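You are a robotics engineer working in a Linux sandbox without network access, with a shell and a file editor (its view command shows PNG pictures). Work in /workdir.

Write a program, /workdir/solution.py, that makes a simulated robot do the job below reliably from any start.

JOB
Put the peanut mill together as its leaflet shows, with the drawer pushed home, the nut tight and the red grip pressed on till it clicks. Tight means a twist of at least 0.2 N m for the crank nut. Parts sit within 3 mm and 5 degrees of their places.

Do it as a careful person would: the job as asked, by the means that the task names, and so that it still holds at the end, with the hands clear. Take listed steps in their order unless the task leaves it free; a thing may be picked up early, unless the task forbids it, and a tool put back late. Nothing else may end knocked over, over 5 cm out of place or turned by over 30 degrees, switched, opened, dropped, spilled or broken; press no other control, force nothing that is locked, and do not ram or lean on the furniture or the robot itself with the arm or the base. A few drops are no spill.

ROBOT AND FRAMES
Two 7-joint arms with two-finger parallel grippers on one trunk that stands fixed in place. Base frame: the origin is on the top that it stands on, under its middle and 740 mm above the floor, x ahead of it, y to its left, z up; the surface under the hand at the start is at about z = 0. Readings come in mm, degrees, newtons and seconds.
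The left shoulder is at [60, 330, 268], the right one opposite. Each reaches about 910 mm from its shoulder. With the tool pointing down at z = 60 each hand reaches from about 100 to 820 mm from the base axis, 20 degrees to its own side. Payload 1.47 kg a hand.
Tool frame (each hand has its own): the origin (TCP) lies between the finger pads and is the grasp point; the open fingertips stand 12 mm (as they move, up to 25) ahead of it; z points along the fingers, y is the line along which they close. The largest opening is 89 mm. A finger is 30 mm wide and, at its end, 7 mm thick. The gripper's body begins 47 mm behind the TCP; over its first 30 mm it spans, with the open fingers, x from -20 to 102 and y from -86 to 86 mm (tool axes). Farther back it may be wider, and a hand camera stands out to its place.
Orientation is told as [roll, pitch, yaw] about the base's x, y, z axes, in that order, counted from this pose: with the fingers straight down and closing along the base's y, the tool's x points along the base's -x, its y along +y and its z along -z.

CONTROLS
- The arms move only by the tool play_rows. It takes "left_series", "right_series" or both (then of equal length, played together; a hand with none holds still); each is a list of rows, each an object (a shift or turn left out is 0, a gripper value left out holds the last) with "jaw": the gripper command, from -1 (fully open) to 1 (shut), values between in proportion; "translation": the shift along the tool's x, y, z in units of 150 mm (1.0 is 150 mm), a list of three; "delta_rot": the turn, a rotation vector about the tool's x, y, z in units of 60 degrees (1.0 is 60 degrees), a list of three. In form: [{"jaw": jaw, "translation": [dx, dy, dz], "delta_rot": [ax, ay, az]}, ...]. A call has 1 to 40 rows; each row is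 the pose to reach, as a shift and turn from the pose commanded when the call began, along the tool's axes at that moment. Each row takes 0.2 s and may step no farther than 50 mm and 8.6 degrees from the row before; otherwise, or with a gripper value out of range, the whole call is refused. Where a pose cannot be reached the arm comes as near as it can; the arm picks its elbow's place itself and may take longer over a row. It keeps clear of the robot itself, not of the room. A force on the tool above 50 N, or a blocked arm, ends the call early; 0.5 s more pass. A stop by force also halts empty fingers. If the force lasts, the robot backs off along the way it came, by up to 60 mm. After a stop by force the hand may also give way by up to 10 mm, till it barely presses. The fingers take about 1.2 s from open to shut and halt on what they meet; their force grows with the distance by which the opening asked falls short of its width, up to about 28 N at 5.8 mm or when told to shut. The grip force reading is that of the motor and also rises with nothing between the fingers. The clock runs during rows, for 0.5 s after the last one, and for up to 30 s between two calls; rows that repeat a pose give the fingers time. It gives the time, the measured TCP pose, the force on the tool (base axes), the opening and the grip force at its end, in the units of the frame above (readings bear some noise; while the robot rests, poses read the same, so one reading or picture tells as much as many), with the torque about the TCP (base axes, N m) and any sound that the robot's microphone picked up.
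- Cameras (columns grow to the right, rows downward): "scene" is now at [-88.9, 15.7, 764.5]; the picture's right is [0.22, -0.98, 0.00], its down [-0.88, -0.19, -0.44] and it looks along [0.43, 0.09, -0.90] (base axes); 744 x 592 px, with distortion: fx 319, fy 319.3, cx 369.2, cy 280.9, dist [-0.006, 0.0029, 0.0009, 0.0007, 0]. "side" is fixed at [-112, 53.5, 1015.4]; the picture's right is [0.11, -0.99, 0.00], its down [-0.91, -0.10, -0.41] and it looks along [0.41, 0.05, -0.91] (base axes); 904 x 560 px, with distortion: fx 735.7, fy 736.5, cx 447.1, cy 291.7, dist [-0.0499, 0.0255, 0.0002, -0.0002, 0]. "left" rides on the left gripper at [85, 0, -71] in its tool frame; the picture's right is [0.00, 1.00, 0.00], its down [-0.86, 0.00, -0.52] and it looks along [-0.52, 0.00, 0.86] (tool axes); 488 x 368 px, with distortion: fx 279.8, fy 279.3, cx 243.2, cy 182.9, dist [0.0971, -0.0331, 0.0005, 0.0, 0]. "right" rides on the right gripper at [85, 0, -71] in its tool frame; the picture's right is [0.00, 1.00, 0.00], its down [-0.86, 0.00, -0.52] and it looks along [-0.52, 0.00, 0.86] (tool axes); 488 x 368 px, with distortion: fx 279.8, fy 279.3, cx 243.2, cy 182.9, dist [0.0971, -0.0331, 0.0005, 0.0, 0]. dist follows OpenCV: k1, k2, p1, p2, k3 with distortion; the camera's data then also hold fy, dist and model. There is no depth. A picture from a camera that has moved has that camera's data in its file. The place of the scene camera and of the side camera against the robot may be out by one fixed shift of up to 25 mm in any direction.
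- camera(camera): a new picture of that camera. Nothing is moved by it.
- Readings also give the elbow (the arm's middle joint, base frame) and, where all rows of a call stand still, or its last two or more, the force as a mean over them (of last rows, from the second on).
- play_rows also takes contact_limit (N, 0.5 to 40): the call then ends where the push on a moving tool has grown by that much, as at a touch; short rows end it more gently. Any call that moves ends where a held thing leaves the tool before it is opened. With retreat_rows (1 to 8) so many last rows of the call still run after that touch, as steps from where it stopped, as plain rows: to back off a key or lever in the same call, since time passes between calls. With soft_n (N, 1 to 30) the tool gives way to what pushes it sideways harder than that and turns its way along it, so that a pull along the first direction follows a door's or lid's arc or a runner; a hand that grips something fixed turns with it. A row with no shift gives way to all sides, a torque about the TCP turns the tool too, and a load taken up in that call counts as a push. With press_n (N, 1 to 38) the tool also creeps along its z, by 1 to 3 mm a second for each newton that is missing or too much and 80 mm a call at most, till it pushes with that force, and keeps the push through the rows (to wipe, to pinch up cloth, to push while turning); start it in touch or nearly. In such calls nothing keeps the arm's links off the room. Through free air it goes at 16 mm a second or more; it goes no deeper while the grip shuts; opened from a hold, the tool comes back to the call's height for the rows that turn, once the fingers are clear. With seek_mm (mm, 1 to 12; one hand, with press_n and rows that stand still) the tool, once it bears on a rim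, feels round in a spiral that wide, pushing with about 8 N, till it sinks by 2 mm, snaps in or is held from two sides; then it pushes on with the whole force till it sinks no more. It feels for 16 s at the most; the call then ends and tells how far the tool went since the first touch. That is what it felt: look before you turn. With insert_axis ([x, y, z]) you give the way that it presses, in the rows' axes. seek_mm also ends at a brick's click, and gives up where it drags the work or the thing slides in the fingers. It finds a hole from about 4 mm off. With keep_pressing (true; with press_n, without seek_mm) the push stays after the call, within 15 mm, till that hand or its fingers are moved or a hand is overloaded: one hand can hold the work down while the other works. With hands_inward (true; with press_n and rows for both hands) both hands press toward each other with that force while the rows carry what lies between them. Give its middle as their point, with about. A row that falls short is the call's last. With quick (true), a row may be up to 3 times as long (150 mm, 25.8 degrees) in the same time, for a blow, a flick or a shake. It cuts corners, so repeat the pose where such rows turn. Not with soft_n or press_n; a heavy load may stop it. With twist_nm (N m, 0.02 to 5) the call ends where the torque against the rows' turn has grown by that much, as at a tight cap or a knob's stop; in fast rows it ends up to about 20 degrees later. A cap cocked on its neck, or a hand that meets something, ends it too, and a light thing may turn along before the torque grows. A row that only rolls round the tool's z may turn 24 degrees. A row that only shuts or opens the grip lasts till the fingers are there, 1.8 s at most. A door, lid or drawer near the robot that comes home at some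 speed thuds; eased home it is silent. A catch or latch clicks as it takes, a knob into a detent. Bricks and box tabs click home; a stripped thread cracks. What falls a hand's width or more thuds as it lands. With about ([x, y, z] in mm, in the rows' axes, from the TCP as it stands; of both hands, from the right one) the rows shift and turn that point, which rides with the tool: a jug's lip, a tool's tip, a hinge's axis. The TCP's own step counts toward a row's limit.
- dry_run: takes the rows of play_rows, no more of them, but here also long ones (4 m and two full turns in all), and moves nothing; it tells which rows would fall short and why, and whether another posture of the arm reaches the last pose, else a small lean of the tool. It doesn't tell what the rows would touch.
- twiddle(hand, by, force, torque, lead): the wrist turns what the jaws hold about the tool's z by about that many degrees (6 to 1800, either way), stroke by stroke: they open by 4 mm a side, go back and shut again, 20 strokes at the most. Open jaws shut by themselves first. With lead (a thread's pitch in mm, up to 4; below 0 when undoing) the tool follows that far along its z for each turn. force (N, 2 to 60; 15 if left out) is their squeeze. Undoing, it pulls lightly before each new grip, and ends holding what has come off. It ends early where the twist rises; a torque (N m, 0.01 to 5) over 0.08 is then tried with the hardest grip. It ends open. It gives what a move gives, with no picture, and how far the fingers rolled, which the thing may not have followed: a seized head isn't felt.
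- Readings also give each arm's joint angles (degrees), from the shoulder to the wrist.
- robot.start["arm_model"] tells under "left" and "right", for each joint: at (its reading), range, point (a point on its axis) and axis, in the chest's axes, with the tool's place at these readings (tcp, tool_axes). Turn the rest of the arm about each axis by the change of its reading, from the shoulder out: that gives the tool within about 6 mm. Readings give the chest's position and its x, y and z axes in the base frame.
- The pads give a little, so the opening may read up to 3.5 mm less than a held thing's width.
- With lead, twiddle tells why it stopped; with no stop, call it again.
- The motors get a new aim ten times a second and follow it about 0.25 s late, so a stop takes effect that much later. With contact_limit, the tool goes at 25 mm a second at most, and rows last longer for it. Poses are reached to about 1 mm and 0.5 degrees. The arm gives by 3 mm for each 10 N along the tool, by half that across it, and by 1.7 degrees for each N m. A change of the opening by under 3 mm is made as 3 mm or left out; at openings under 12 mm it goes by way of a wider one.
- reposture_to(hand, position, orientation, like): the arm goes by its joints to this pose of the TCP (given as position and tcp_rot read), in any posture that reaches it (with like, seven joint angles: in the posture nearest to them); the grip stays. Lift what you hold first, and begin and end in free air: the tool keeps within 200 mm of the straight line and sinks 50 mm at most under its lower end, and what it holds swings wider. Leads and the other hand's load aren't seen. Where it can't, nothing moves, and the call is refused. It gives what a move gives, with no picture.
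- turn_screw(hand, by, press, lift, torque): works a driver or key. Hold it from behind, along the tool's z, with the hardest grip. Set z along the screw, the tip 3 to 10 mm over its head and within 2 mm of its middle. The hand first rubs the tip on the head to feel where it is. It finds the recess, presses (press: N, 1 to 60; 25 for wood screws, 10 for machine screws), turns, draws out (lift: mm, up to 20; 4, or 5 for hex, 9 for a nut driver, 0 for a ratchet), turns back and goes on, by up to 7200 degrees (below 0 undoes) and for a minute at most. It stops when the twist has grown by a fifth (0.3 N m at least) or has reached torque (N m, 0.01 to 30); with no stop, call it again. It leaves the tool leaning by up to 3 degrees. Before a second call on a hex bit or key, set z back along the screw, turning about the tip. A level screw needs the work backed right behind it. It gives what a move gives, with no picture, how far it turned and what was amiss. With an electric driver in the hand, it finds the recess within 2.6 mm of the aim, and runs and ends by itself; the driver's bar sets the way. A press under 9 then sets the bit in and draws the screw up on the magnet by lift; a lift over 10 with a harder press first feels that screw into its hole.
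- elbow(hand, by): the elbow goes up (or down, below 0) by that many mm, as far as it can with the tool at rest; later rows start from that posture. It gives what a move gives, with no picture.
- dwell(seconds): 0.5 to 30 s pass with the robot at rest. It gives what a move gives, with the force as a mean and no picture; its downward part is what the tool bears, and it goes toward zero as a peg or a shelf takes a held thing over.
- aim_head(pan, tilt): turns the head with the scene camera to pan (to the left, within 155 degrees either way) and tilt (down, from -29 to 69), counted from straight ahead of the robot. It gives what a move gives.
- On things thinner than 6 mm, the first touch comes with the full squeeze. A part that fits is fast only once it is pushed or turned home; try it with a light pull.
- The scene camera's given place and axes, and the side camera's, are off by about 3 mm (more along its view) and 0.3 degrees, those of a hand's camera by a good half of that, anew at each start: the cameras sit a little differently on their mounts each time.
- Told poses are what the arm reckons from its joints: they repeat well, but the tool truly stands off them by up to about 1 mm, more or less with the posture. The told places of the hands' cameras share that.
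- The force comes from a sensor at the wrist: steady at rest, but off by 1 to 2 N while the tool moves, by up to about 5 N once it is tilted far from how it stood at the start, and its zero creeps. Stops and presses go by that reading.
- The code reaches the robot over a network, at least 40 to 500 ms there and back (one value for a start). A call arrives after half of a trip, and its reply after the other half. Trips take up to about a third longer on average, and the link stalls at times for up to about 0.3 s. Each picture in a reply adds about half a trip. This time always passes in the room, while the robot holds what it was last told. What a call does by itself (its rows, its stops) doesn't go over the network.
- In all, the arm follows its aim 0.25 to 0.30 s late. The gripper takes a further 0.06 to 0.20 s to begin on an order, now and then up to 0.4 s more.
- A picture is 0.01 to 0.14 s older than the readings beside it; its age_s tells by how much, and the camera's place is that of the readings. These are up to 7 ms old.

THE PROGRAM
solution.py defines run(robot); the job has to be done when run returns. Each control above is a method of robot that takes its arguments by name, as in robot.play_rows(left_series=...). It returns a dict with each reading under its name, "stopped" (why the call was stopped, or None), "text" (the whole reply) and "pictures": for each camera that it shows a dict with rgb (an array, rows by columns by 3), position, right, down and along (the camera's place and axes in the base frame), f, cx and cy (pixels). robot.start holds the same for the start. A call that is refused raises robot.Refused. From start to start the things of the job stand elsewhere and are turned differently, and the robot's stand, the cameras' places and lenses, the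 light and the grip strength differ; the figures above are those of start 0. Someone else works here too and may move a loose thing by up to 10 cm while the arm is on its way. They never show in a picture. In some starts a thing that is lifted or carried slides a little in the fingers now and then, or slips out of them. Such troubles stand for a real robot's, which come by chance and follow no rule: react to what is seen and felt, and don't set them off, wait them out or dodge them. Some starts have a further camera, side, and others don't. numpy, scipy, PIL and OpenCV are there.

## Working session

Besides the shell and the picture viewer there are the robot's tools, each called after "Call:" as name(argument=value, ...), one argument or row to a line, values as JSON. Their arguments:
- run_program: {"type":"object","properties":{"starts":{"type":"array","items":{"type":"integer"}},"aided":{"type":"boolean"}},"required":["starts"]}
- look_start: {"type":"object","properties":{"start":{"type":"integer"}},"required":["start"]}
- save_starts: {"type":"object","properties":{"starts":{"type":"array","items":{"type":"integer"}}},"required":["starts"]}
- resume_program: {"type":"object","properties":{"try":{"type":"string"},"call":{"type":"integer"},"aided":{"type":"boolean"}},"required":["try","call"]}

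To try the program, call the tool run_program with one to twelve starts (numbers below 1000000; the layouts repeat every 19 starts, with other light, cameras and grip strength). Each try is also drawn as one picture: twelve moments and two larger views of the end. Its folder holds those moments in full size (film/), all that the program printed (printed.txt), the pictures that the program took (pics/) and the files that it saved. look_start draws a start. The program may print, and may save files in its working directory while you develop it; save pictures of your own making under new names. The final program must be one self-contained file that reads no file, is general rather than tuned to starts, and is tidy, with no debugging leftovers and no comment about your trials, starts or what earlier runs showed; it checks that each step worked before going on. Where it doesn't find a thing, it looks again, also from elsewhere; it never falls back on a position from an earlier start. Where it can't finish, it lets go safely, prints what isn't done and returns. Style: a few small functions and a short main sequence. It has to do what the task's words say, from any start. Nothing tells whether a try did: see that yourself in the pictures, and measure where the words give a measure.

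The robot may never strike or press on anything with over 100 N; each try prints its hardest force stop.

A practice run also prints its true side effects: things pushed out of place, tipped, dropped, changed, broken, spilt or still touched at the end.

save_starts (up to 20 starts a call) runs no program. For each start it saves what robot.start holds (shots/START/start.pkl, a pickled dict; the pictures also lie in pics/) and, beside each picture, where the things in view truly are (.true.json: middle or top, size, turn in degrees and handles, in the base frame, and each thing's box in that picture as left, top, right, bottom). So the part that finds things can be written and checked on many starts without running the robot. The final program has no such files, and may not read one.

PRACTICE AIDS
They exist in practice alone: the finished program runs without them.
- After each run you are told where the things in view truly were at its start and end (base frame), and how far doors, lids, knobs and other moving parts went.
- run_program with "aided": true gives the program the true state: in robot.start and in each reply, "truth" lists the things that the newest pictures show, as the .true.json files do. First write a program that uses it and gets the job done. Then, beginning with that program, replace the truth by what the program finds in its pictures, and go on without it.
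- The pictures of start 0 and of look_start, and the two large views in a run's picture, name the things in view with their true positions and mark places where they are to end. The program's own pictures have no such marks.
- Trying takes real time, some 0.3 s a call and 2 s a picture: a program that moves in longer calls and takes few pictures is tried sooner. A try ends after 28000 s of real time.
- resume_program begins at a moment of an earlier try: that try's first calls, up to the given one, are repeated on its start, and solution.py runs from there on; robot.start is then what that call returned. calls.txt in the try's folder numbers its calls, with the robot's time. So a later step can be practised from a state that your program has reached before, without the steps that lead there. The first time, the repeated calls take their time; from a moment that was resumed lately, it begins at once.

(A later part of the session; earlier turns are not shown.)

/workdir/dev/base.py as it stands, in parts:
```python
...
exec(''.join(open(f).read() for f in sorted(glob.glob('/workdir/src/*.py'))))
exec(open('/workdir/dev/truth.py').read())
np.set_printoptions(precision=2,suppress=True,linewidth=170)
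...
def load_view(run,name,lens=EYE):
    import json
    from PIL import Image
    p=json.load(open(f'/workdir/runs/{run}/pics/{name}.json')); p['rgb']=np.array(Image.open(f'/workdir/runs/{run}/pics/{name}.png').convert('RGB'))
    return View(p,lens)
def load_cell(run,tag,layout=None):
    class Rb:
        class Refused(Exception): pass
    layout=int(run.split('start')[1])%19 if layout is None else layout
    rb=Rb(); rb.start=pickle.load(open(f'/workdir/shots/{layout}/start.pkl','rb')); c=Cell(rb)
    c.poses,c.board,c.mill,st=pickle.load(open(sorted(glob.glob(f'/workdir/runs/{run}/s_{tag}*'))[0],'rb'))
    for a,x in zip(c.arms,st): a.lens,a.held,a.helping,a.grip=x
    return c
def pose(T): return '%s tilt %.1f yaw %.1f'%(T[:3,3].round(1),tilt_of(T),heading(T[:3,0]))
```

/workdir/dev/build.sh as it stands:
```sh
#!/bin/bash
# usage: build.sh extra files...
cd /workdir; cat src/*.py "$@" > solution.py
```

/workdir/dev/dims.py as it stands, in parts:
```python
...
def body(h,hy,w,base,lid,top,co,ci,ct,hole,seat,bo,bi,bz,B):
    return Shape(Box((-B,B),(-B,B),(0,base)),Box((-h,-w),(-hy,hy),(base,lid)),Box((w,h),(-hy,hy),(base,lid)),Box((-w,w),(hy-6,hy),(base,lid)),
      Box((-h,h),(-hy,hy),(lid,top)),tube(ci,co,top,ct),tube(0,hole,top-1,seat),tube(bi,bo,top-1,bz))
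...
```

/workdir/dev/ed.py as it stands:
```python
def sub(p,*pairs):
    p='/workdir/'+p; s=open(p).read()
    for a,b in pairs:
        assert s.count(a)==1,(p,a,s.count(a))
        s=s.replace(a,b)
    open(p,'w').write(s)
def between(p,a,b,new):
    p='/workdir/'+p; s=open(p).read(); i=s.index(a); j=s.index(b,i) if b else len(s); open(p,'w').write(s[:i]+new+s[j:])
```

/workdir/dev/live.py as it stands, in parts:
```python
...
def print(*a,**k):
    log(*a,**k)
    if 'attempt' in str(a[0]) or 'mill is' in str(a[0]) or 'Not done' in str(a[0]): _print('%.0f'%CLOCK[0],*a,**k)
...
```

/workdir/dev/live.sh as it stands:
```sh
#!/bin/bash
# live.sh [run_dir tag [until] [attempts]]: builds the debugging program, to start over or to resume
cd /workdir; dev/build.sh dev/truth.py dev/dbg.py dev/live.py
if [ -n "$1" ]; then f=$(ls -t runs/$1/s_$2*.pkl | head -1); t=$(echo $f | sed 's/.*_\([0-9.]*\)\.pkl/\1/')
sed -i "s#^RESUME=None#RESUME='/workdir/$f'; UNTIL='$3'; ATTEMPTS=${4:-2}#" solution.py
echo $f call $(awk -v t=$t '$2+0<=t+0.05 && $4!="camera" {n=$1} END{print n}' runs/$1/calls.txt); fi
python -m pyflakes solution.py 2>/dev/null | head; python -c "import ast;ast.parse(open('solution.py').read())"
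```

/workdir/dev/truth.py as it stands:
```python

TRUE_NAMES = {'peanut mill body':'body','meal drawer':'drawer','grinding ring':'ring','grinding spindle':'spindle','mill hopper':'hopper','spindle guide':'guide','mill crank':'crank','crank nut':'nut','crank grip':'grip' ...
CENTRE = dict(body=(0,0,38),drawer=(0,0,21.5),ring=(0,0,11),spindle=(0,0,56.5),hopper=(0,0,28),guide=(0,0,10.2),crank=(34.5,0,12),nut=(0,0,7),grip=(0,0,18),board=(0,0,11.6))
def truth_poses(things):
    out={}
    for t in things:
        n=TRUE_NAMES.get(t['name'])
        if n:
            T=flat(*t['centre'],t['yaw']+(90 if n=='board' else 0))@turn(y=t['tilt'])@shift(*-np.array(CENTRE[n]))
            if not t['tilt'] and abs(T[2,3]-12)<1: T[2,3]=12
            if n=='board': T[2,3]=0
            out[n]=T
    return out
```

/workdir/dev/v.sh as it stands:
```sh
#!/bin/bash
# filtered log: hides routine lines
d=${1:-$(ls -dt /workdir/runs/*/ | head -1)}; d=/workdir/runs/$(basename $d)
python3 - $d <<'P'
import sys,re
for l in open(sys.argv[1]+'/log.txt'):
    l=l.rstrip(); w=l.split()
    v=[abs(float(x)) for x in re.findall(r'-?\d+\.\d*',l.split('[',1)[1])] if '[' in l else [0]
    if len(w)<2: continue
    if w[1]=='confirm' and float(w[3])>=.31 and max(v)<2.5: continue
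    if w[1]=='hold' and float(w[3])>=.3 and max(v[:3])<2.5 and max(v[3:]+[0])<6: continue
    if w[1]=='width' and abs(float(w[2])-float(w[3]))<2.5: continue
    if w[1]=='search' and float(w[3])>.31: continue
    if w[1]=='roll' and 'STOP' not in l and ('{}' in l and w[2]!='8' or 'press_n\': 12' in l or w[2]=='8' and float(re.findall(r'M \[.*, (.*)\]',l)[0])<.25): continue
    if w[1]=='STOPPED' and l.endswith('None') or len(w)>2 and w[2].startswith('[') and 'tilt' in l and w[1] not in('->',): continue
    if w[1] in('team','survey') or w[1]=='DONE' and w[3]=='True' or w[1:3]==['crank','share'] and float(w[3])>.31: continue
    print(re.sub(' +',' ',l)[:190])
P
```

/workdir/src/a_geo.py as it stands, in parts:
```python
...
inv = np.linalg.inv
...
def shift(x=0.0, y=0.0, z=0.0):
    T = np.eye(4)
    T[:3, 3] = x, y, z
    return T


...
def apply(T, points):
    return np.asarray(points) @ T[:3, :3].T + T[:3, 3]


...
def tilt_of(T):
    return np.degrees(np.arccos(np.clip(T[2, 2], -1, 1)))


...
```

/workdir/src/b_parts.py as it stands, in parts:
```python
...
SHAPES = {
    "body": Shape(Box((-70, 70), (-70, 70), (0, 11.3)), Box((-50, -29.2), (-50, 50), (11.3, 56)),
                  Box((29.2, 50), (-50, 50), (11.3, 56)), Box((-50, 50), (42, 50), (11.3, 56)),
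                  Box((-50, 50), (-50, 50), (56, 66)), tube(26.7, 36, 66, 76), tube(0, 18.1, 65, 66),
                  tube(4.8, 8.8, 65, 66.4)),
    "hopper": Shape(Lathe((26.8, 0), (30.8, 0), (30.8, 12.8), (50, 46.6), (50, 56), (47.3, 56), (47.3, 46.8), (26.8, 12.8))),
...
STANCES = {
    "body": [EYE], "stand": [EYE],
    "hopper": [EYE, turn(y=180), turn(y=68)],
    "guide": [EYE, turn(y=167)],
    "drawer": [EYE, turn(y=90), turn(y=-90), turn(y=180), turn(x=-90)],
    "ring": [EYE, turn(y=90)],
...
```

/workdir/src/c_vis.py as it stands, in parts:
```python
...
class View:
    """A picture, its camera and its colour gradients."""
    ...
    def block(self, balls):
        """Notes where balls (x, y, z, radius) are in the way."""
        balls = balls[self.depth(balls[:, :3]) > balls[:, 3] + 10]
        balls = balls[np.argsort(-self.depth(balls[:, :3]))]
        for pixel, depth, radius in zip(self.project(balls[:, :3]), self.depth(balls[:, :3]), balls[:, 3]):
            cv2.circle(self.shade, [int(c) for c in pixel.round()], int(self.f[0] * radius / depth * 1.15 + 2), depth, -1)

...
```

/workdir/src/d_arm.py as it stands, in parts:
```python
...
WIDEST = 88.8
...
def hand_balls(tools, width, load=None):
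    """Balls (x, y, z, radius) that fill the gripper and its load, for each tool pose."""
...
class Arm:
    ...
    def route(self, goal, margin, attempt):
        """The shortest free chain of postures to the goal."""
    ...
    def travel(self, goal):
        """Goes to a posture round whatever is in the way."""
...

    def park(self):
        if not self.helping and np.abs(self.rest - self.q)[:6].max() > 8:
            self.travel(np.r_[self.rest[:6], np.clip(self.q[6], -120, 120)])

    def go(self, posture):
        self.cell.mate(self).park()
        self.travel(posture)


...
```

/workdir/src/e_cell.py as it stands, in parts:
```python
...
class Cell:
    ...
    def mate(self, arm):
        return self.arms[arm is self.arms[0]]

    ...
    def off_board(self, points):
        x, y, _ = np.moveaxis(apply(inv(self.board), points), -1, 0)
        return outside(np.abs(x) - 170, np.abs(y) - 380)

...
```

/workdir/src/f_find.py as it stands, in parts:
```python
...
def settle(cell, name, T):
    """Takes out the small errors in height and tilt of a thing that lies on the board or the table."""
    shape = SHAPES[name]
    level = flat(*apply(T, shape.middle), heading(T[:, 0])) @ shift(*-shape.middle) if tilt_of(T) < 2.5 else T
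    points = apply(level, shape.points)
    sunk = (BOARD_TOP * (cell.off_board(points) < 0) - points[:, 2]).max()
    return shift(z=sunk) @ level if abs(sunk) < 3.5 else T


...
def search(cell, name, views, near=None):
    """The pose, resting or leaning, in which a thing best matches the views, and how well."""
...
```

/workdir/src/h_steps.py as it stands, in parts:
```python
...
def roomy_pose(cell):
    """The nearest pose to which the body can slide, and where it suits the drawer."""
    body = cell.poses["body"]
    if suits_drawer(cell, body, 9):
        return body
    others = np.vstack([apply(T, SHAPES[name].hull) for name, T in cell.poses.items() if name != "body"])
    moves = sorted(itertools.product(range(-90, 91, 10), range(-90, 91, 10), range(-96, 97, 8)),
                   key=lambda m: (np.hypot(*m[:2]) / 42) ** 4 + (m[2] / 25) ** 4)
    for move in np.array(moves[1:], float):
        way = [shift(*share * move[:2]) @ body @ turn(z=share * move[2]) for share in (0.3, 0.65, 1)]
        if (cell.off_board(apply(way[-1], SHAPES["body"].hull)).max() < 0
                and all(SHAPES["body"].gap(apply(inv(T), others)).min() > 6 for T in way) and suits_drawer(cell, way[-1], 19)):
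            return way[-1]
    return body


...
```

```bash
cd /workdir; cat > /tmp/e.py <<'E'
import sys; sys.path.insert(0,'/workdir/dev')
from ed import *
sub('src/h_steps.py',('''        if (cell.off_board(apply(way[-1], SHAPES["body"].hull)).max() < 0
''','''        if (cell.off_board(way[-1][:3, 3]) < max(-70, cell.off_board(body[:3, 3]) + 1)
'''))
between('src/d_arm.py','    def park(self):','    def go(self','''    def park(self, first=True):
        """Goes to rest, after the other arm if that bars the way."""
        if self.helping or np.abs(self.rest - self.q)[:6].max() < 8:
            return
        rest = np.r_[self.rest[:6], np.clip(self.q[6], -120, 120)]
        if first and self.route(rest, 14, 1) is None:
            self.cell.mate(self).park(False)
        self.travel(rest)

''')
E
python /tmp/e.py; cd dev; export OMP_NUM_THREADS=1; (python mock.py 13 17 > /tmp/m1.txt &); python mock.py 15; cat > /tmp/a.py <<'E'
import sys; sys.path.insert(0,'/workdir/dev')
from base import *
import os
R='036_start40'; c=load_cell(R,'body')
names=[f[:-4] for f in sorted(os.listdir(f'/workdir/runs/{R}/pics')) if f.endswith('.png') and ('left' in f or 'right' in f)]
for lo,hi in((1,45),(125,165)):
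    views=[load_view(R,n,c.arms['right' in n].lens) for n in names if lo<=int(n[:3])<=hi]
    for v in views:
        a=c.arms[0]; cam=inv(a.T)@View(c.robot.start['pictures']['left']).told; v.block(hand_balls((v.told@inv(cam))[None],WIDEST)[0])
    t=time.time(); T,s=search(c,'ring',views); print(len(views),pose(T),s,apply(T,SHAPES['ring'].middle),pose(settle(c,'ring',T)),time.time()-t)
E
python /tmp/a.py; cat /tmp/m1.txt
```

```text
15 dra:r0/0 rin:l0/0 spi:r0/0 hop:r0/0 gui:l0/0 team290r cra:r0/0 teamNone team140r team140r nut:l0/0 team140r gri:l15/15 35
14 [ 197.2 -270.2   10. ] tilt 27.6 yaw -174.6 0.2923675891475246 [ 192.13 -270.55   19.74] [ 197.2 -270.2   12. ] tilt 27.6 yaw -174.6 18.89188265800476
13 [ 197.2 -270.4   10.3] tilt 27.5 yaw -178.9 0.31131393008461145 [ 192.09 -270.68   20.05] [ 197.2 -270.4   12. ] tilt 27.5 yaw -178.9 16.49513268470764
13 body+20mm8 bod:r0/0 dra:r0/0 rin:l15/15 spi:r0/0 hop:l15/15 gui:r0/0 team60l cra:r0/0 teamNone team60l team60l nut:r0/0 team60l gri:r7/75 29
17 body+30mm8 bod:l0/0 dra:r0/0 rin:l15/15 spi:l0/0 hop:l0/0 gui:l0/0 team300r cra:l0/0 teamNone team300r team-60r nut:l0/0 [room10] team-60r gri:l7/75 29
```

```bash
cd /workdir; cat > /tmp/e.py <<'E'
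import sys; sys.path.insert(0,'/workdir/dev')
from ed import *
sub('src/f_find.py',("    return shift(z=sunk) @ level if abs(sunk) < 3.5 else T","    rests = min(abs(tilt_of(T) - tilt_of(stance)) for stance in STANCES[name]) < 2.5\n    return shift(z=sunk) @ level if rests and abs(sunk) < 3.5 else T"))
E
python /tmp/e.py; dev/live.sh
```

```text
(no output)
```

Call:
run_program(
  starts=[60,62,64,65,67,68,69,70,71,72,73,75],
  aided=true,
)

```text
start 60: the program ran to its end; ended at 1134 s after 679 calls; force stops 0; side effects: none; picture: runs/039_start60/film.png
truly, at the start (base frame, mm): peanut mill body middle [319.0, -148.0, 50.0], turned 149.0 degrees; meal drawer middle [265.0, 166.0, 34.0], turned -175.0 degrees; grinding ring middle [305.0, -290.0, 23.0], turned -178.0 degrees; grinding spindle middle [462.0, -130.0, 69.0], turned 73.0 degrees; mill hopper middle [501.0, 337.0, 40.0], turned -72.0 degrees; spindle guide middle [455.0, 155.0, 22.0], turned -90.0 degrees; mill crank middle [493.0, -44.0, 24.0], turned 79.0 degrees; crank nut middle [518.0, -318.0, 19.0], turned 131.0 degrees; crank grip middle [173.0, -336.0, 18.0], turned -176.0 degrees; lid finial middle [440.0, 17.0, 647.0], turned -90.0 degrees; green pea dish middle [452.0, -403.0, 649.0], turned -90.0 degrees; peanut roll dish middle [452.0, -497.0, 649.0], turned -90.0 degrees; candy cup middle [560.0, -404.0, 649.0], turned -90.0 degrees; sesame ball dish middle [560.0, -497.0, 649.0], turned -90.0 degrees; peanut mill board middle [370.0, 0.0, 12.0], turned -90.0 degrees; roast peanut dish middle [452.0, -309.0, 649.0], turned -90.0 degrees
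truly, at the end (base frame, mm): peanut mill body middle [319.0, -148.0, 50.0], turned 149.0 degrees; meal drawer middle [329.0, -130.0, 46.0], turned 149.0 degrees; grinding ring middle [320.0, -148.0, 89.0], turned 157.0 degrees; grinding spindle middle [318.0, -147.0, 126.0], turned 84.0 degrees; mill hopper middle [319.0, -147.0, 116.0], turned -134.0 degrees; spindle guide middle [318.0, -147.0, 147.0], turned -89.0 degrees; mill crank middle [290.0, -129.0, 170.0], turned 148.0 degrees; crank nut middle [317.0, -147.0, 179.0], turned -174.0 degrees; crank grip middle [259.0, -111.0, 185.0], turned -148.0 degrees
385 ring, attempt 1: the ring does not go into its place
427 ring, attempt 2: the ring slipped out
522 ring, attempt 3: the fingers missed the ring
775 crank, attempt 1: the crank does not sit in its place
1117 crank, attempt 1: the crank is not on the spindle
1126 crank, attempt 2: the crank is not on the spindle
1134 The mill is put together.

start 62: the program ran to its end; ended at 1022 s after 667 calls; force stops 3, the hardest at 50 N; side effects: none; picture: runs/039_start62/film.png
truly, at the start (base frame, mm): peanut mill body middle [351.0, 83.0, 50.0], turned 168.0 degrees; meal drawer middle [245.0, 325.0, 34.0], turned 14.0 degrees; grinding ring middle [280.0, -231.0, 23.0], turned -125.0 degrees; grinding spindle middle [487.0, 87.0, 69.0], turned 178.0 degrees; mill hopper middle [348.0, 487.0, 40.0], turned 44.0 degrees; spindle guide middle [443.0, 325.0, 22.0], turned -89.0 degrees; mill crank middle [348.0, -174.0, 24.0], turned 100.0 degrees; crank nut middle [488.0, 35.0, 19.0], turned -105.0 degrees; crank grip middle [202.0, 61.0, 25.0], turned 158.0 degrees; lid finial middle [440.0, 117.0, 647.0], turned -90.0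 degrees; roast peanut dish middle [452.0, -209.0, 649.0], turned -90.0 degrees; peanut mill board middle [346.0, 118.0, 12.0], turned -88.0 degrees; new year tray board middle [560.0, -53.0, 626.0], turned -90.0 degrees; new year tray middle [580.0, -35.0, 643.0], turned -90.0 degrees; sesame ball dish middle [560.0, -209.0, 649.0], turned -90.0 degrees; peanut mill leaflet middle [642.0, 100.0, 133.0], turned -90.0 degrees
truly, at the end (base frame, mm): peanut mill body middle [351.0, 83.0, 50.0], turned 168.0 degrees; meal drawer middle [354.0, 103.0, 46.0], turned 168.0 degrees; grinding ring middle [352.0, 83.0, 89.0], turned 149.0 degrees; grinding spindle middle [351.0, 83.0, 126.0], turned -15.0 degrees; mill hopper middle [351.0, 82.0, 116.0], turned -30.0 degrees; spindle guide middle [351.0, 83.0, 147.0], turned -77.0 degrees; mill crank middle [318.0, 90.0, 171.0], turned 168.0 degrees; crank nut middle [350.0, 83.0, 179.0], turned -180.0 degrees; crank grip middle [284.0, 97.0, 186.0], turned 81.0 degrees; peanut mill board middle [346.0, 118.0, 12.0], turned -88.0 degrees
382 ring, attempt 1: the ring does not go into its place
979 crank, attempt 1: the crank is not on the spindle
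1022 The mill is put together.

start 64: the program ran to its end; ended at 916 s after 525 calls; force stops 0; side effects: none; picture: runs/039_start64/film.png
truly, at the start (base frame, mm): peanut mill body middle [359.0, 16.0, 50.0], turned -63.0 degrees; meal drawer middle [261.0, 290.0, 34.0], turned 47.0 degrees; grinding ring middle [207.0, -139.0, 23.0], turned -50.0 degrees; grinding spindle middle [515.0, -211.0, 69.0], turned 117.0 degrees; mill hopper middle [474.0, 372.0, 40.0], turned 146.0 degrees; spindle guide middle [460.0, 187.0, 22.0], turned -94.0 degrees; mill crank middle [451.0, -287.0, 24.0], turned -49.0 degrees; crank nut middle [485.0, 18.0, 19.0], turned 39.0 degrees; crank grip middle [142.0, -181.0, 13.0], turned -28.0 degrees; lid finial middle [440.0, 67.0, 647.0], turned -90.0 degrees; peanut mill board middle [362.0, 44.0, 12.0], turned -90.0 degrees; peanut mill leaflet middle [642.0, 50.0, 133.0], turned -90.0 degrees; new year tray board middle [560.0, -103.0, 626.0], turned -90.0 degrees; window lid middle [590.0, 162.0, 661.0], turned -90.0 degrees
truly, at the end (base frame, mm): peanut mill body middle [359.0, 16.0, 50.0], turned -63.0 degrees; meal drawer middle [341.0, 8.0, 46.0], turned -63.0 degrees; grinding ring middle [360.0, 17.0, 89.0], turned -20.0 degrees; grinding spindle middle [359.0, 17.0, 126.0], turned -123.0 degrees; mill hopper middle [360.0, 17.0, 116.0], turned 93.0 degrees; spindle guide middle [359.0, 17.0, 147.0], turned -67.0 degrees; mill crank middle [377.0, 46.0, 171.0], turned 59.0 degrees; crank nut middle [360.0, 18.0, 179.0], turned 35.0 degrees; crank grip middle [142.0, -181.0, 13.0], turned -28.0 degrees
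853 grip, attempt 1: no hand can hold the crank
864 grip, attempt 2: no hand can hold the crank
875 grip, attempt 3: no hand can hold the crank
886 grip, attempt 4: no hand can hold the crank
897 grip, attempt 5: no hand can hold the crank
908 grip, attempt 6: no hand can hold the crank
916 Not done: grip

start 65: the program ran to its end; ended at 2193 s after 968 calls; force stops 0; side effects: none; picture: runs/039_start65/film.png
truly, at the start (base frame, mm): peanut mill body middle [412.0, -31.0, 50.0], turned -11.0 degrees; meal drawer middle [307.0, 238.0, 34.0], turned 146.0 degrees; grinding ring middle [176.0, 81.0, 18.0], turned 90.0 degrees; grinding spindle middle [511.0, -119.0, 22.0], turned 136.0 degrees; mill hopper middle [485.0, 317.0, 40.0], turned 100.0 degrees; spindle guide middle [451.0, 160.0, 22.0], turned -90.0 degrees; mill crank middle [429.0, -291.0, 24.0], turned 79.0 degrees; crank nut middle [318.0, -336.0, 19.0], turned -147.0 degrees; crank grip middle [117.0, -218.0, 13.0], turned -43.0 degrees; lid finial middle [440.0, 17.0, 647.0], turned -90.0 degrees; peanut mill board middle [366.0, 5.0, 12.0], turned -90.0 degrees; roast peanut dish middle [452.0, -309.0, 649.0], turned -90.0 degrees; new year tray board middle [560.0, -153.0, 626.0], turned -90.0 degrees; new year tray middle [580.0, -135.0, 643.0], turned -90.0 degrees; window lid middle [590.0, 112.0, 661.0], turned -90.0 degrees; peanut mill leaflet middle [642.0, 1.0, 133.0], turned -90.0 degrees
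truly, at the end (base frame, mm): peanut mill body middle [412.0, -31.0, 50.0], turned -11.0 degrees; meal drawer middle [409.0, -51.0, 46.0], turned -11.0 degrees; grinding ring middle [413.0, -31.0, 89.0], turned 63.0 degrees; grinding spindle middle [413.0, -32.0, 126.0], turned 58.0 degrees; mill hopper middle [413.0, -31.0, 116.0], turned 4.0 degrees; spindle guide middle [413.0, -32.0, 147.0], turned -131.0 degrees; mill crank middle [429.0, -62.0, 170.0], turned -62.0 degrees; crank nut middle [716.0, 584.0, 14.0], turned -68.0 degrees; crank grip middle [117.0, -218.0, 13.0], turned -43.0 degrees
230 drawer, attempt 1: the drawer does not go into the opening
287 drawer, attempt 2: the drawer slipped out
499 ring, attempt 1: the arm met something on its way
674 spindle, attempt 1: the mill is not where it was
790 hopper, attempt 1: the hopper slipped out
960 guide, attempt 1: the guide slipped out
1078 guide, attempt 2: the arm met something on its way
1188 guide, attempt 3: the fingers missed the guide
1261 guide, attempt 4: the guide slipped out
1554 nut, attempt 1: the arm met something on its way
1678 nut, attempt 2: the nut is nowhere to be seen
1803 nut, attempt 3: the nut is nowhere to be seen
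1928 nut, attempt 4: the nut is nowhere to be seen
2052 nut, attempt 5: the nut is nowhere to be seen
2181 nut, attempt 6: the nut is nowhere to be seen
2193 Not done: nut, grip

start 67: the program ran to its end; ended at 1143 s after 590 calls; force stops 0; side effects: none; picture: runs/039_start67/film.png
truly, at the start (base frame, mm): peanut mill body middle [310.0, 0.0, 50.0], turned -90.0 degrees; meal drawer middle [194.0, 141.0, 34.0], turned 78.0 degrees; grinding ring middle [190.0, -6.0, 23.0], turned -168.0 degrees; grinding spindle middle [280.0, -339.0, 69.0], turned -133.0 degrees; mill hopper middle [430.0, 316.0, 40.0], turned 74.0 degrees; spindle guide middle [405.0, 155.0, 22.0], turned -90.0 degrees; mill crank middle [449.0, -123.0, 24.0], turned 97.0 degrees; crank nut middle [360.0, -234.0, 19.0], turned -48.0 degrees; crank grip middle [181.0, -66.0, 25.0], turned 178.0 degrees; peanut mill board middle [320.0, 0.0, 12.0], turned -90.0 degrees; peanut mill leaflet middle [592.0, 0.0, 133.0], turned -90.0 degrees; lid finial middle [390.0, 17.0, 647.0], turned -90.0 degrees; new year tray board middle [510.0, -153.0, 626.0], turned -90.0 degrees; roast peanut dish middle [402.0, -309.0, 649.0], turned -90.0 degrees; window lid middle [540.0, 112.0, 661.0], turned -90.0 degrees; green pea dish middle [402.0, -403.0, 649.0], turned -90.0 degrees
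truly, at the end (base frame, mm): peanut mill body middle [310.0, 0.0, 50.0], turned -90.0 degrees; meal drawer middle [290.0, 1.0, 46.0], turned -90.0 degrees; grinding ring middle [311.0, 0.0, 89.0], turned 159.0 degrees; grinding spindle middle [310.0, 0.0, 126.0], turned -170.0 degrees; mill hopper middle [311.0, 0.0, 116.0], turned 28.0 degrees; spindle guide middle [311.0, 0.0, 147.0], turned -90.0 degrees; mill crank middle [328.0, -29.0, 170.0], turned -59.0 degrees; crank nut middle [524.0, -224.0, 7.0], turned 112.0 degrees; crank grip middle [181.0, -68.0, 25.0], turned -127.0 degrees
194 drawer, attempt 1: the drawer slipped out
416 spindle, attempt 1: the spindle slipped out
723 nut, attempt 1: the arm met something on its way
827 nut, attempt 2: the nut is nowhere to be seen
936 nut, attempt 3: the nut is nowhere to be seen
1049 nut, attempt 4: no hand can take the nut in a way that suits its place
1097 nut, attempt 5: no hand can take the nut in a way that suits its place
1134 nut, attempt 6: no hand can take the nut in a way that suits its place
1143 Not done: nut, grip

start 68: the program ran to its end; ended at 1064 s after 499 calls; force stops 0; side effects: none; picture: runs/039_start68/film.png
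truly, at the start (base frame, mm): peanut mill body middle [375.0, -30.0, 50.0], turned 167.0 degrees; meal drawer middle [258.0, 183.0, 34.0], turned -75.0 degrees; grinding ring middle [225.0, -35.0, 23.0], turned -45.0 degrees; grinding spindle middle [508.0, 23.0, 69.0], turned 148.0 degrees; mill hopper middle [322.0, 319.0, 40.0], turned -131.0 degrees; spindle guide middle [455.0, 155.0, 22.0], turned -90.0 degrees; mill crank middle [326.0, -157.0, 24.0], turned -165.0 degrees; crank nut middle [485.0, -347.0, 19.0], turned -147.0 degrees; crank grip middle [286.0, -361.0, 25.0], turned 73.0 degrees; lid finial middle [440.0, 17.0, 647.0], turned -90.0 degrees; roast peanut dish middle [452.0, -309.0, 649.0], turned -90.0 degrees; green pea dish middle [452.0, -403.0, 649.0], turned -90.0 degrees; new year tray board middle [560.0, -153.0, 626.0], turned -90.0 degrees; sesame ball dish middle [560.0, -309.0, 649.0], turned -90.0 degrees; new year tray middle [580.0, -135.0, 643.0], turned -90.0 degrees; peanut mill board middle [370.0, 0.0, 12.0], turned -90.0 degrees
truly, at the end (base frame, mm): peanut mill body middle [375.0, -30.0, 50.0], turned 167.0 degrees; meal drawer middle [379.0, -10.0, 46.0], turned 167.0 degrees; grinding ring middle [376.0, -30.0, 89.0], turned -54.0 degrees; grinding spindle middle [375.0, -30.0, 126.0], turned -16.0 degrees; mill hopper middle [375.0, -30.0, 116.0], turned -139.0 degrees; spindle guide middle [375.0, -30.0, 147.0], turned -74.0 degrees; mill crank middle [343.0, -22.0, 171.0], turned 166.0 degrees; crank nut middle [374.0, -30.0, 179.0], turned 76.0 degrees; crank grip middle [309.0, -14.0, 186.0], turned 37.0 degrees
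261 ring, attempt 1: the fingers missed the ring
1063 The mill is put together.

start 69: the program ran to its end; ended at 934 s after 579 calls; force stops 0; side effects: none; picture: runs/039_start69/film.png
truly, at the start (base frame, mm): peanut mill body middle [337.0, -41.0, 50.0], turned 114.0 degrees; meal drawer middle [292.0, 193.0, 34.0], turned 64.0 degrees; grinding ring middle [183.0, -171.0, 18.0], turned 124.0 degrees; grinding spindle middle [479.0, -92.0, 69.0], turned -135.0 degrees; mill hopper middle [337.0, 339.0, 40.0], turned 77.0 degrees; spindle guide middle [466.0, 179.0, 22.0], turned 5.0 degrees; mill crank middle [355.0, -320.0, 24.0], turned -170.0 degrees; crank nut middle [320.0, -216.0, 19.0], turned 107.0 degrees; crank grip middle [164.0, -19.0, 13.0], turned 155.0 degrees; roast peanut dish middle [452.0, -309.0, 649.0], turned -90.0 degrees; lid finial middle [440.0, 17.0, 647.0], turned -90.0 degrees; new year tray board middle [560.0, -153.0, 626.0], turned -90.0 degrees; green pea dish middle [452.0, -403.0, 649.0], turned -90.0 degrees; sesame ball dish middle [560.0, -309.0, 649.0], turned -90.0 degrees; new year tray middle [580.0, -135.0, 643.0], turned -90.0 degrees; peanut mill board middle [370.0, 0.0, 12.0], turned -90.0 degrees
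truly, at the end (base frame, mm): peanut mill body middle [337.0, -41.0, 50.0], turned 114.0 degrees; meal drawer middle [355.0, -33.0, 46.0], turned 114.0 degrees; grinding ring middle [337.0, -40.0, 89.0], turned 25.0 degrees; grinding spindle middle [337.0, -41.0, 126.0], turned -132.0 degrees; mill hopper middle [337.0, -40.0, 116.0], turned 65.0 degrees; spindle guide middle [337.0, -41.0, 147.0], turned -15.0 degrees; mill crank middle [324.0, -11.0, 171.0], turned 114.0 degrees; crank nut middle [337.0, -41.0, 179.0], turned 164.0 degrees; crank grip middle [310.0, 22.0, 186.0], turned 107.0 degrees
172 drawer, attempt 1: the drawer does not go into the opening
382 hopper, attempt 1: the hopper slipped out
934 The mill is put together.

start 70: the program ran to its end; ended at 1536 s after 948 calls; force stops 1, the hardest at 50 N; side effects: none; picture: runs/039_start70/film.png
truly, at the start (base frame, mm): peanut mill body middle [319.0, -336.0, 50.0], turned -38.0 degrees; meal drawer middle [299.0, 29.0, 34.0], turned 104.0 degrees; grinding ring middle [207.0, -170.0, 23.0], turned -79.0 degrees; grinding spindle middle [392.0, -186.0, 69.0], turned -130.0 degrees; mill hopper middle [467.0, 293.0, 40.0], turned -113.0 degrees; spindle guide middle [455.0, 155.0, 22.0], turned -90.0 degrees; mill crank middle [492.0, -277.0, 24.0], turned 33.0 degrees; crank nut middle [516.0, -159.0, 19.0], turned -83.0 degrees; crank grip middle [224.0, -63.0, 25.0], turned 19.0 degrees; lid finial middle [440.0, 17.0, 647.0], turned -90.0 degrees; green pea dish middle [452.0, -403.0, 649.0], turned -90.0 degrees; roast peanut dish middle [452.0, -309.0, 649.0], turned -90.0 degrees; peanut roll dish middle [452.0, -497.0, 649.0], turned -90.0 degrees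; new year tray board middle [560.0, -153.0, 626.0], turned -90.0 degrees; new year tray middle [580.0, -135.0, 643.0], turned -90.0 degrees; peanut mill board middle [370.0, 0.0, 12.0], turned -90.0 degrees
truly, at the end (base frame, mm): peanut mill body middle [323.0, -336.0, 50.0], turned -37.0 degrees; meal drawer middle [311.0, -351.0, 46.0], turned -37.0 degrees; grinding ring middle [324.0, -336.0, 89.0], turned -9.0 degrees; grinding spindle middle [324.0, -335.0, 126.0], turned 115.0 degrees; mill hopper middle [323.0, -335.0, 116.0], turned -180.0 degrees; spindle guide middle [323.0, -336.0, 147.0], turned -159.0 degrees; mill crank middle [340.0, -307.0, 171.0], turned 59.0 degrees; crank nut middle [324.0, -335.0, 178.0], turned 121.0 degrees; crank grip middle [358.0, -277.0, 186.0], turned -49.0 degrees
363 drawer, attempt 1: no hand can take the drawer in a way that suits its place
523 ring, attempt 1: the arm met something on its way
627 ring, attempt 2: the ring can't be brought to its place
802 ring, attempt 3: the ring does not go into its place
813 ring, attempt 4: the ring can't be set down
1106 crank, attempt 1: the arm met something on its way
1521 crank, attempt 1: the crank is not on the spindle
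1530 crank, attempt 2: the crank is not on the spindle
1536 The mill is put together.

start 71: the program ran to its end; ended at 955 s after 554 calls; force stops 1, the hardest at 50 N; side effects: none; picture: runs/039_start71/film.png
truly, at the start (base frame, mm): peanut mill body middle [395.0, -13.0, 50.0], turned 44.0 degrees; meal drawer middle [201.0, -60.0, 34.0], turned 168.0 degrees; grinding ring middle [260.0, -221.0, 23.0], turned 90.0 degrees; grinding spindle middle [488.0, -282.0, 69.0], turned -124.0 degrees; mill hopper middle [467.0, 303.0, 40.0], turned 79.0 degrees; spindle guide middle [432.0, 155.0, 22.0], turned -88.0 degrees; mill crank middle [392.0, -151.0, 24.0], turned 17.0 degrees; crank nut middle [334.0, -249.0, 19.0], turned -31.0 degrees; crank grip middle [226.0, -307.0, 25.0], turned -80.0 degrees; lid finial middle [440.0, 17.0, 647.0], turned -90.0 degrees; roast peanut dish middle [452.0, -309.0, 649.0], turned -90.0 degrees; new year tray board middle [560.0, -153.0, 626.0], turned -90.0 degrees; green pea dish middle [452.0, -403.0, 649.0], turned -90.0 degrees; sesame ball dish middle [560.0, -309.0, 649.0], turned -90.0 degrees; new year tray middle [580.0, -135.0, 643.0], turned -90.0 degrees; peanut mill board middle [353.0, -3.0, 12.0], turned -88.0 degrees
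truly, at the end (base frame, mm): peanut mill body middle [395.0, -13.0, 50.0], turned 44.0 degrees; meal drawer middle [410.0, -27.0, 46.0], turned 44.0 degrees; grinding ring middle [396.0, -13.0, 89.0], turned 102.0 degrees; grinding spindle middle [396.0, -13.0, 126.0], turned -16.0 degrees; mill hopper middle [396.0, -13.0, 116.0], turned 66.0 degrees; spindle guide middle [396.0, -13.0, 147.0], turned -79.0 degrees; mill crank middle [420.0, 11.0, 171.0], turned 45.0 degrees; crank nut middle [397.0, -12.0, 179.0], turned -17.0 degrees; crank grip middle [445.0, 36.0, 185.0], turned -51.0 degrees
197 drawer, attempt 1: the drawer does not go into the opening
955 The mill is put together.

start 72: the program ran to its end; ended at 634 s after 345 calls; force stops 0; side effects: none; picture: runs/039_start72/film.png
truly, at the start (base frame, mm): peanut mill body middle [437.0, -92.0, 50.0], turned 8.0 degrees; meal drawer middle [207.0, 115.0, 34.0], turned -122.0 degrees; grinding ring middle [307.0, -285.0, 23.0], turned 104.0 degrees; grinding spindle middle [415.0, -310.0, 69.0], turned 102.0 degrees; mill hopper middle [347.0, 257.0, 40.0], turned 21.0 degrees; spindle guide middle [496.0, 278.0, 22.0], turned -111.0 degrees; mill crank middle [442.0, -387.0, 24.0], turned 3.0 degrees; crank nut middle [313.0, -69.0, 19.0], turned -81.0 degrees; crank grip middle [175.0, -195.0, 18.0], turned -150.0 degrees; peanut mill board middle [370.0, -50.0, 12.0], turned -90.0 degrees; new year tray board middle [560.0, -203.0, 626.0], turned -90.0 degrees; new year tray middle [580.0, -185.0, 643.0], turned -90.0 degrees; peanut mill leaflet middle [642.0, -50.0, 133.0], turned -90.0 degrees
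truly, at the end (base frame, mm): peanut mill body middle [437.0, -92.0, 50.0], turned 8.0 degrees; meal drawer middle [440.0, -112.0, 46.0], turned 8.0 degrees; grinding ring middle [438.0, -92.0, 89.0], turned 116.0 degrees; grinding spindle middle [439.0, -91.0, 126.0], turned -142.0 degrees; mill hopper middle [438.0, -92.0, 116.0], turned -1.0 degrees; spindle guide middle [439.0, -91.0, 147.0], turned -110.0 degrees; mill crank middle [466.0, -70.0, 168.0], turned 38.0 degrees; crank nut middle [313.0, -69.0, 19.0], turned -81.0 degrees; crank grip middle [175.0, -195.0, 18.0], turned -150.0 degrees
532 crank, attempt 1: the crank does not sit in its place
580 nut, attempt 1: the crank is not on the spindle
589 nut, attempt 2: the crank is not on the spindle
598 nut, attempt 3: the crank is not on the spindle
606 nut, attempt 4: the crank is not on the spindle
615 nut, attempt 5: the crank is not on the spindle
623 nut, attempt 6: the crank is not on the spindle
634 Not done: nut, grip

start 73: the program ran to its end; ended at 1249 s after 657 calls; force stops 2, the hardest at 50 N; side effects: none; picture: runs/039_start73/film.png
truly, at the start (base frame, mm): peanut mill body middle [301.0, 70.0, 50.0], turned -90.0 degrees; meal drawer middle [146.0, -64.0, 34.0], turned 10.0 degrees; grinding ring middle [136.0, -177.0, 21.0], turned -103.0 degrees; grinding spindle middle [342.0, -44.0, 69.0], turned 88.0 degrees; mill hopper middle [347.0, 371.0, 40.0], turned -7.0 degrees; spindle guide middle [223.0, 359.0, 22.0], turned -1.0 degrees; mill crank middle [321.0, -127.0, 24.0], turned -114.0 degrees; crank nut middle [381.0, -163.0, 19.0], turned 168.0 degrees; crank grip middle [195.0, 41.0, 25.0], turned 175.0 degrees; peanut mill board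 middle [311.0, 70.0, 12.0], turned -90.0 degrees; peanut mill leaflet middle [592.0, 50.0, 133.0], turned -90.0 degrees; new year tray board middle [510.0, -103.0, 626.0], turned -90.0 degrees; lid finial middle [390.0, 67.0, 647.0], turned -90.0 degrees; window lid middle [540.0, 162.0, 661.0], turned -90.0 degrees
truly, at the end (base frame, mm): peanut mill body middle [302.0, 70.0, 50.0], turned -90.0 degrees; meal drawer middle [282.0, 70.0, 46.0], turned -90.0 degrees; grinding ring middle [302.0, 69.0, 89.0], turned 113.0 degrees; grinding spindle middle [302.0, 70.0, 126.0], turned 29.0 degrees; mill hopper middle [302.0, 70.0, 116.0], turned -39.0 degrees; spindle guide middle [302.0, 70.0, 147.0], turned -95.0 degrees; mill crank middle [303.0, 37.0, 171.0], turned -90.0 degrees; crank nut middle [302.0, 70.0, 178.0], turned 140.0 degrees; crank grip middle [303.0, 2.0, 186.0], turned 138.0 degrees
323 ring, attempt 1: the ring can't be brought to its place
615 guide, attempt 1: the fingers missed the guide
1249 The mill is put together.

start 75: the program ran to its end; ended at 692 s after 463 calls; force stops 0; side effects: mill ring is still touched; picture: runs/039_start75/film.png
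truly, at the start (base frame, mm): peanut mill body middle [407.0, -41.0, 50.0], turned -172.0 degrees; meal drawer middle [204.0, 152.0, 34.0], turned -157.0 degrees; grinding ring middle [213.0, -326.0, 23.0], turned 136.0 degrees; grinding spindle middle [409.0, -261.0, 69.0], turned 2.0 degrees; mill hopper middle [460.0, 310.0, 40.0], turned 151.0 degrees; spindle guide middle [455.0, 155.0, 22.0], turned -90.0 degrees; mill crank middle [385.0, -181.0, 24.0], turned 169.0 degrees; crank nut middle [385.0, -348.0, 19.0], turned -26.0 degrees; crank grip middle [174.0, -104.0, 13.0], turned 110.0 degrees; lid finial middle [440.0, 17.0, 647.0], turned -90.0 degrees; peanut mill board middle [370.0, 0.0, 12.0], turned -90.0 degrees; roast peanut dish middle [452.0, -309.0, 649.0], turned -90.0 degrees; peanut mill leaflet middle [642.0, 0.0, 133.0], turned -90.0 degrees; new year tray board middle [560.0, -153.0, 626.0], turned -90.0 degrees
truly, at the end (base frame, mm): peanut mill body middle [407.0, -41.0, 50.0], turned -172.0 degrees; meal drawer middle [404.0, -21.0, 46.0], turned -172.0 degrees; grinding ring middle [309.0, -579.0, 154.0], turned -63.0 degrees; grinding spindle middle [409.0, -261.0, 69.0], turned 2.0 degrees; mill hopper middle [460.0, 310.0, 40.0], turned 151.0 degrees; spindle guide middle [455.0, 155.0, 22.0], turned -90.0 degrees; mill crank middle [385.0, -181.0, 24.0], turned 169.0 degrees; crank nut middle [385.0, -348.0, 19.0], turned -26.0 degrees; crank grip middle [174.0, -104.0, 13.0], turned 110.0 degrees
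235 ring, attempt 1: the arm met something on its way
481 ring, attempt 2: the ring does not go into its place
676 ring, attempt 3: the ring does not go into its place
682 ring, attempt 4: the ring can't be set down
683 ring, attempt 5: the ring can't be set down
684 ring, attempt 6: the ring can't be set down
692 Not done: ring, spindle, hopper, guide, crank, nut, grip
```

```bash
cd /workdir; dev/v.sh 039_start65 | grep -v "TRUE\|sunk\|confirm\|search" | cut -c1-210 | head -62
```

```text
163 clasp drawer right tilt 0/0 [306.44 239.01 12. ] tilt 0.0 yaw 146.0
205 touch drawer h 12.6 miss [-10.5 -50. -0.9] F [ 0. -0.2 -0.9]
210 touch drawer h 14.5 miss [ -9.9 -50.2 -0.2] F [-0.5 -0.9 -0.9]
215 touch drawer h 14.5 miss [-10.5 -51.3 0.4] F [-0.8 -0.7 -0.9]
220 touch drawer h 14.7 miss [ -9. -48.1 0.6] F [-0.3 -1.1 0.2]
222 hold drawer 0.19 222 slid 0.48 222 [0.5 0. 7.9] [ 0. -10. -0.]
228 touch drawer h 12.1 miss [-10.1 -49.9 -0.4] F [ 0.6 -0.8 0.4]
230 drawer, attempt 1: the drawer does not go into the opening
235 set_down drawer
248 touch drawer h -0.1 miss [0.3 0.4 7.9] F [-0.4 -0.3 -0.2]
260 clasp drawer right tilt 0/0 [277.64 36.26 12. ] tilt 0.0 yaw 150.2
287 touch drawer h 33.7 miss [0.9 0.1 8.7] F [ 0.5 -1. 0.7]
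287 drawer, attempt 2: the drawer slipped out
359 clasp drawer right tilt 7/0 [ 362.63 -147.56 16.63] tilt 7.3 yaw -10.7
443 line right miss 6.2 [ 0. -0.9 -0.5] stopped
477 clasp ring right tilt 17/0 [178.72 80.66 5.09] tilt 16.7 yaw 2.5
497 STOPPED [ 80. 1. 3. 139. -26. 40. 8.] [ 54. 1. 1. 130. -9. 47. -3.] [ 68. 1. -4. 134. -15. 44. 0.] stopped (right hand): the held thing left the tool; the commanded pose is now the measu
499 STOP right reposture_to stopped (right hand): the held thing left the tool; the commanded pose is now the measured one
499 ring, attempt 1: the arm met something on its way
567 clasp ring right tilt 0/0 [218.25 76.44 12. ] tilt 0.0 yaw 0.8
627 touch ring h 72.4 miss [-0.2 -0.2 12.4] F [ 0.2 -0.1 -2.1]
642 clasp spindle left tilt 7/90 [ 474.91 -162.48 29.05] tilt 97.0 yaw -130.1
674 spindle, attempt 1: the mill is not where it was
676 set_down spindle
688 touch spindle h 16.2 miss [-0.4 0.2 7.2] F [-0.4 0.5 -1.4]
698 clasp spindle right tilt 7/90 [ 334.23 -255.34 29.03] tilt 97.0 yaw -60.4
744 touch spindle h 56.3 miss [-0.1 0. 4.8] F [-0.2 -0.4 -0.3]
772 clasp hopper left tilt 15/15 [484.26 318.03 12. ] tilt 0.0 yaw 0.6
790 STOP left play_rows stopped in row 5 (left hand): the held thing left the tool; the commanded pose is now the measured one
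790 hopper, attempt 1: the hopper slipped out
855 clasp hopper left tilt 0/0 [478.99 356.8 12. ] tilt 0.0 yaw 1.2
928 touch hopper h 75.1 miss [-0.1 -0.3 5.1] F [ 0.3 0.6 -0.4]
943 clasp guide left tilt 0/0 [451.15 161.04 12. ] tilt 0.0 yaw 30.0
960 STOP left play_rows stopped in row 4 (left hand): the held thing left the tool; the commanded pose is now the measured one
960 guide, attempt 1: the guide slipped out
1022 clasp guide left tilt 0/0 [452.16 161.35 12. ] tilt 0.0 yaw 24.4
1076 STOPPED [ 12. 1. 12. 136. -0. 44. 17.] [ 37. -10. -12. 128. -3. 55. -16.] [ 34. -9. -10. 129. -3. 53. -12.] stopped (left hand): the held thing left the tool; the commanded pose is now 
1078 STOP left reposture_to stopped (left hand): the held thing left the tool; the commanded pose is now the measured one
1078 guide, attempt 2: the arm met something on its way
1140 clasp guide left tilt 0/0 [476.52 152.61 12. ] tilt 0.0 yaw 114.8
1188 guide, attempt 3: the fingers missed the guide
1206 look_round guide
1238 -> True [442.35 193.08 12. ] tilt 0.0 yaw -5.7
1238 clasp guide left tilt 0/0 [442.35 193.08 12. ] tilt 0.0 yaw -5.7
1261 STOP left play_rows stopped in row 5 (left hand): the held thing left the tool; the commanded pose is now the measured one
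1261 guide, attempt 4: the guide slipped out
1339 clasp guide left tilt 0/0 [442.41 191.1 12. ] tilt 0.0 yaw 0.8
1407 touch guide h 128.2 miss [ 0.6 -0.8 9.4] F [ 0.4 -0.1 0.3]
1426 clasp crank right tilt 0/0 [ 422.78 -323.29 12. ] tilt 0.0 yaw 79.2
1459 touch crank h 156.3 miss [ 0.3 -0.1 14.9] F [-0.9 -0.2 1. ]
1468 roll 70 {'press_n': 2} z 193.0 F [-0.4 0. 0.9] M [0.02, -0.08, 0.01] q7 112
1479 roll 70 {'press_n': 2} z 191.2 F [-0.2 0.6 0.8] M [-0.04, -0.06, 0.0] q7 112
1493 crank yaw -61.7
1496 clasp nut left tilt 0/0 [ 318.76 -335.9 12. ] tilt 0.0 yaw 0.0
1552 STOPPED [-15. -5. -7. 140. 9. 38. 17.] [ 16. 1. -4. 124. 4. 52. -28.] [ -5. -2. 1. 132. 7. 46. -7.] stopped (left hand): the held thing left the tool; the commanded pose is now the meas
1554 HEARD thud
1554 STOP left reposture_to stopped (left hand): the held thing left the tool; the commanded pose is now the measured one
1554 nut, attempt 1: the arm met something on its way
1574 crank yaw -60.9
1625 look_round nut
1678 -> False [ 454.57 -185.32 12. ] tilt 0.0 yaw -0.0
1678 nut, attempt 2: the nut is nowhere to be seen
```

```bash
cd /workdir; grep -h "STOP \|STOPPED" runs/039_*/log.txt | grep -v "None$" | cut -c1-250 | head -40; grep -c . runs/039_*/log.txt | tr '\n' ' '
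```

```text
426 STOP left play_rows stopped in row 4 (left hand): the held thing left the tool; the commanded pose is now the measured one
330 STOP left play_rows stopped in row 5 (left hand): the force on the tool passed its limit at 50 N (the readings are from after the stop); the commanded pose is now the mea
345 STOP left play_rows stopped in row 4 (left hand): the force on the tool passed its limit at 50 N (the readings are from after the stop); the commanded pose is now the mea
458 STOP left play_rows stopped in row 12 (left hand): the force on the tool passed its limit at 50 N (the readings are from after the stop); the commanded pose is now the me
497 STOPPED [ 80.   1.   3. 139. -26.  40.   8.] [ 54.   1.   1. 130.  -9.  47.  -3.] [ 68.   1.  -4. 134. -15.  44.   0.] stopped (right hand): the held thing left the tool; the commanded pose is now the measured one
499 STOP right reposture_to stopped (right hand): the held thing left the tool; the commanded pose is now the measured one
790 STOP left play_rows stopped in row 5 (left hand): the held thing left the tool; the commanded pose is now the measured one
960 STOP left play_rows stopped in row 4 (left hand): the held thing left the tool; the commanded pose is now the measured one
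1076 STOPPED [ 12.   1.  12. 136.  -0.  44.  17.] [ 37. -10. -12. 128.  -3.  55. -16.] [ 34.  -9. -10. 129.  -3.  53. -12.] stopped (left hand): the held thing left the tool; the commanded pose is now the measured one
1078 STOP left reposture_to stopped (left hand): the held thing left the tool; the commanded pose is now the measured one
1261 STOP left play_rows stopped in row 5 (left hand): the held thing left the tool; the commanded pose is now the measured one
1552 STOPPED [-15.  -5.  -7. 140.   9.  38.  17.] [ 16.   1.  -4. 124.   4.  52. -28.] [ -5.  -2.   1. 132.   7.  46.  -7.] stopped (left hand): the held thing left the tool; the commanded pose is now the measured one
1554 STOP left reposture_to stopped (left hand): the held thing left the tool; the commanded pose is now the measured one
194 STOP right play_rows stopped in row 5 (right hand): the held thing left the tool; the commanded pose is now the measured one
416 STOP left play_rows stopped in row 5 (left hand): the held thing left the tool; the commanded pose is now the measured one
720 STOPPED [61. 39.  1. 80. -0. 60.  2.] [ 33.  15.  24. 120. -49.  24.  -1.] [ 51.  31.  10.  93. -20.  50.  -0.] stopped (left hand): the held thing left the tool; the commanded pose is now the measured one
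723 STOP left reposture_to stopped (left hand): the held thing left the tool; the commanded pose is now the measured one
382 STOP left play_rows stopped in row 1 (left hand): the held thing left the tool; the commanded pose is now the measured one
129 STOP right play_rows stopped in row 6 (right hand): the force on the tool passed its limit at 50 N (the readings are from after the stop); the commanded pose is now the me
521 STOPPED [ 71.  16.   3. 116.  -1.  48.  14.] [66. 33.  1. 83. -4. 50. 10.] [ 68.  23.   3. 102.  -2.  49.  12.] stopped (left hand): the held thing left the tool; the commanded pose is now the measured one
523 STOP left reposture_to stopped (left hand): the held thing left the tool; the commanded pose is now the measured one
811 STOPPED [ 45. -11.   1. 132. -37.  77. -37.] [ 74.   4.  -0. 144. -72.  46. -44.] [ 72.   4.   1. 144. -72.  46. -45.] stopped (right hand): the held thing left the tool; the commanded pose is now the measured one
813 STOP right reposture_to stopped (right hand): the held thing left the tool; the commanded pose is now the measured one
1105 STOPPED [  5.  -2.  -0. 141.  -0.  41. -27.] [  3. -18.  -0. 141.  -0.  56. -62.] [  5. -12.  -2. 141.  -1.  50. -49.] stopped (right hand): the held thing left the tool; the commanded pose is now the measured one
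1106 STOP right reposture_to stopped (right hand): the held thing left the tool; the commanded pose is now the measured one
357 STOP left play_rows stopped in row 1 (left hand): the force on the tool passed its limit at 50 N (the readings are from after the stop); the commanded pose is now the mea
476 STOP left play_rows stopped in row 8 (left hand): the force on the tool passed its limit at 50 N (the readings are from after the stop); the commanded pose is now the mea
478 STOP left play_rows stopped in row 3 (left hand): the force on the tool passed its limit at 50 N (the readings are from after the stop); the commanded pose is now the mea
233 STOPPED [ 43.  54.  47.  73. -25.  62. 115.] [46. 30. 16. 87. -7. 75. 33.] [ 42.  47.  36.  75. -15.  70.  82.] stopped (left hand): the held thing left the tool; the commanded pose is now the measured one
235 STOP left reposture_to stopped (left hand): the held thing left the tool; the commanded pose is now the measured one
runs/039_start60/log.txt:314 runs/039_start62/log.txt:308 runs/039_start64/log.txt:283 runs/039_start65/log.txt:331 runs/039_start67/log.txt:226 runs/039_start68/log.txt:204 runs/039_start69/log.txt:240 runs/039_start70/log.txt:411 runs/039_start71/log.txt:237 runs/039_start72/log.txt:170 runs/039_start73/log.txt:276 runs/039_start75/log.txt:240 
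```

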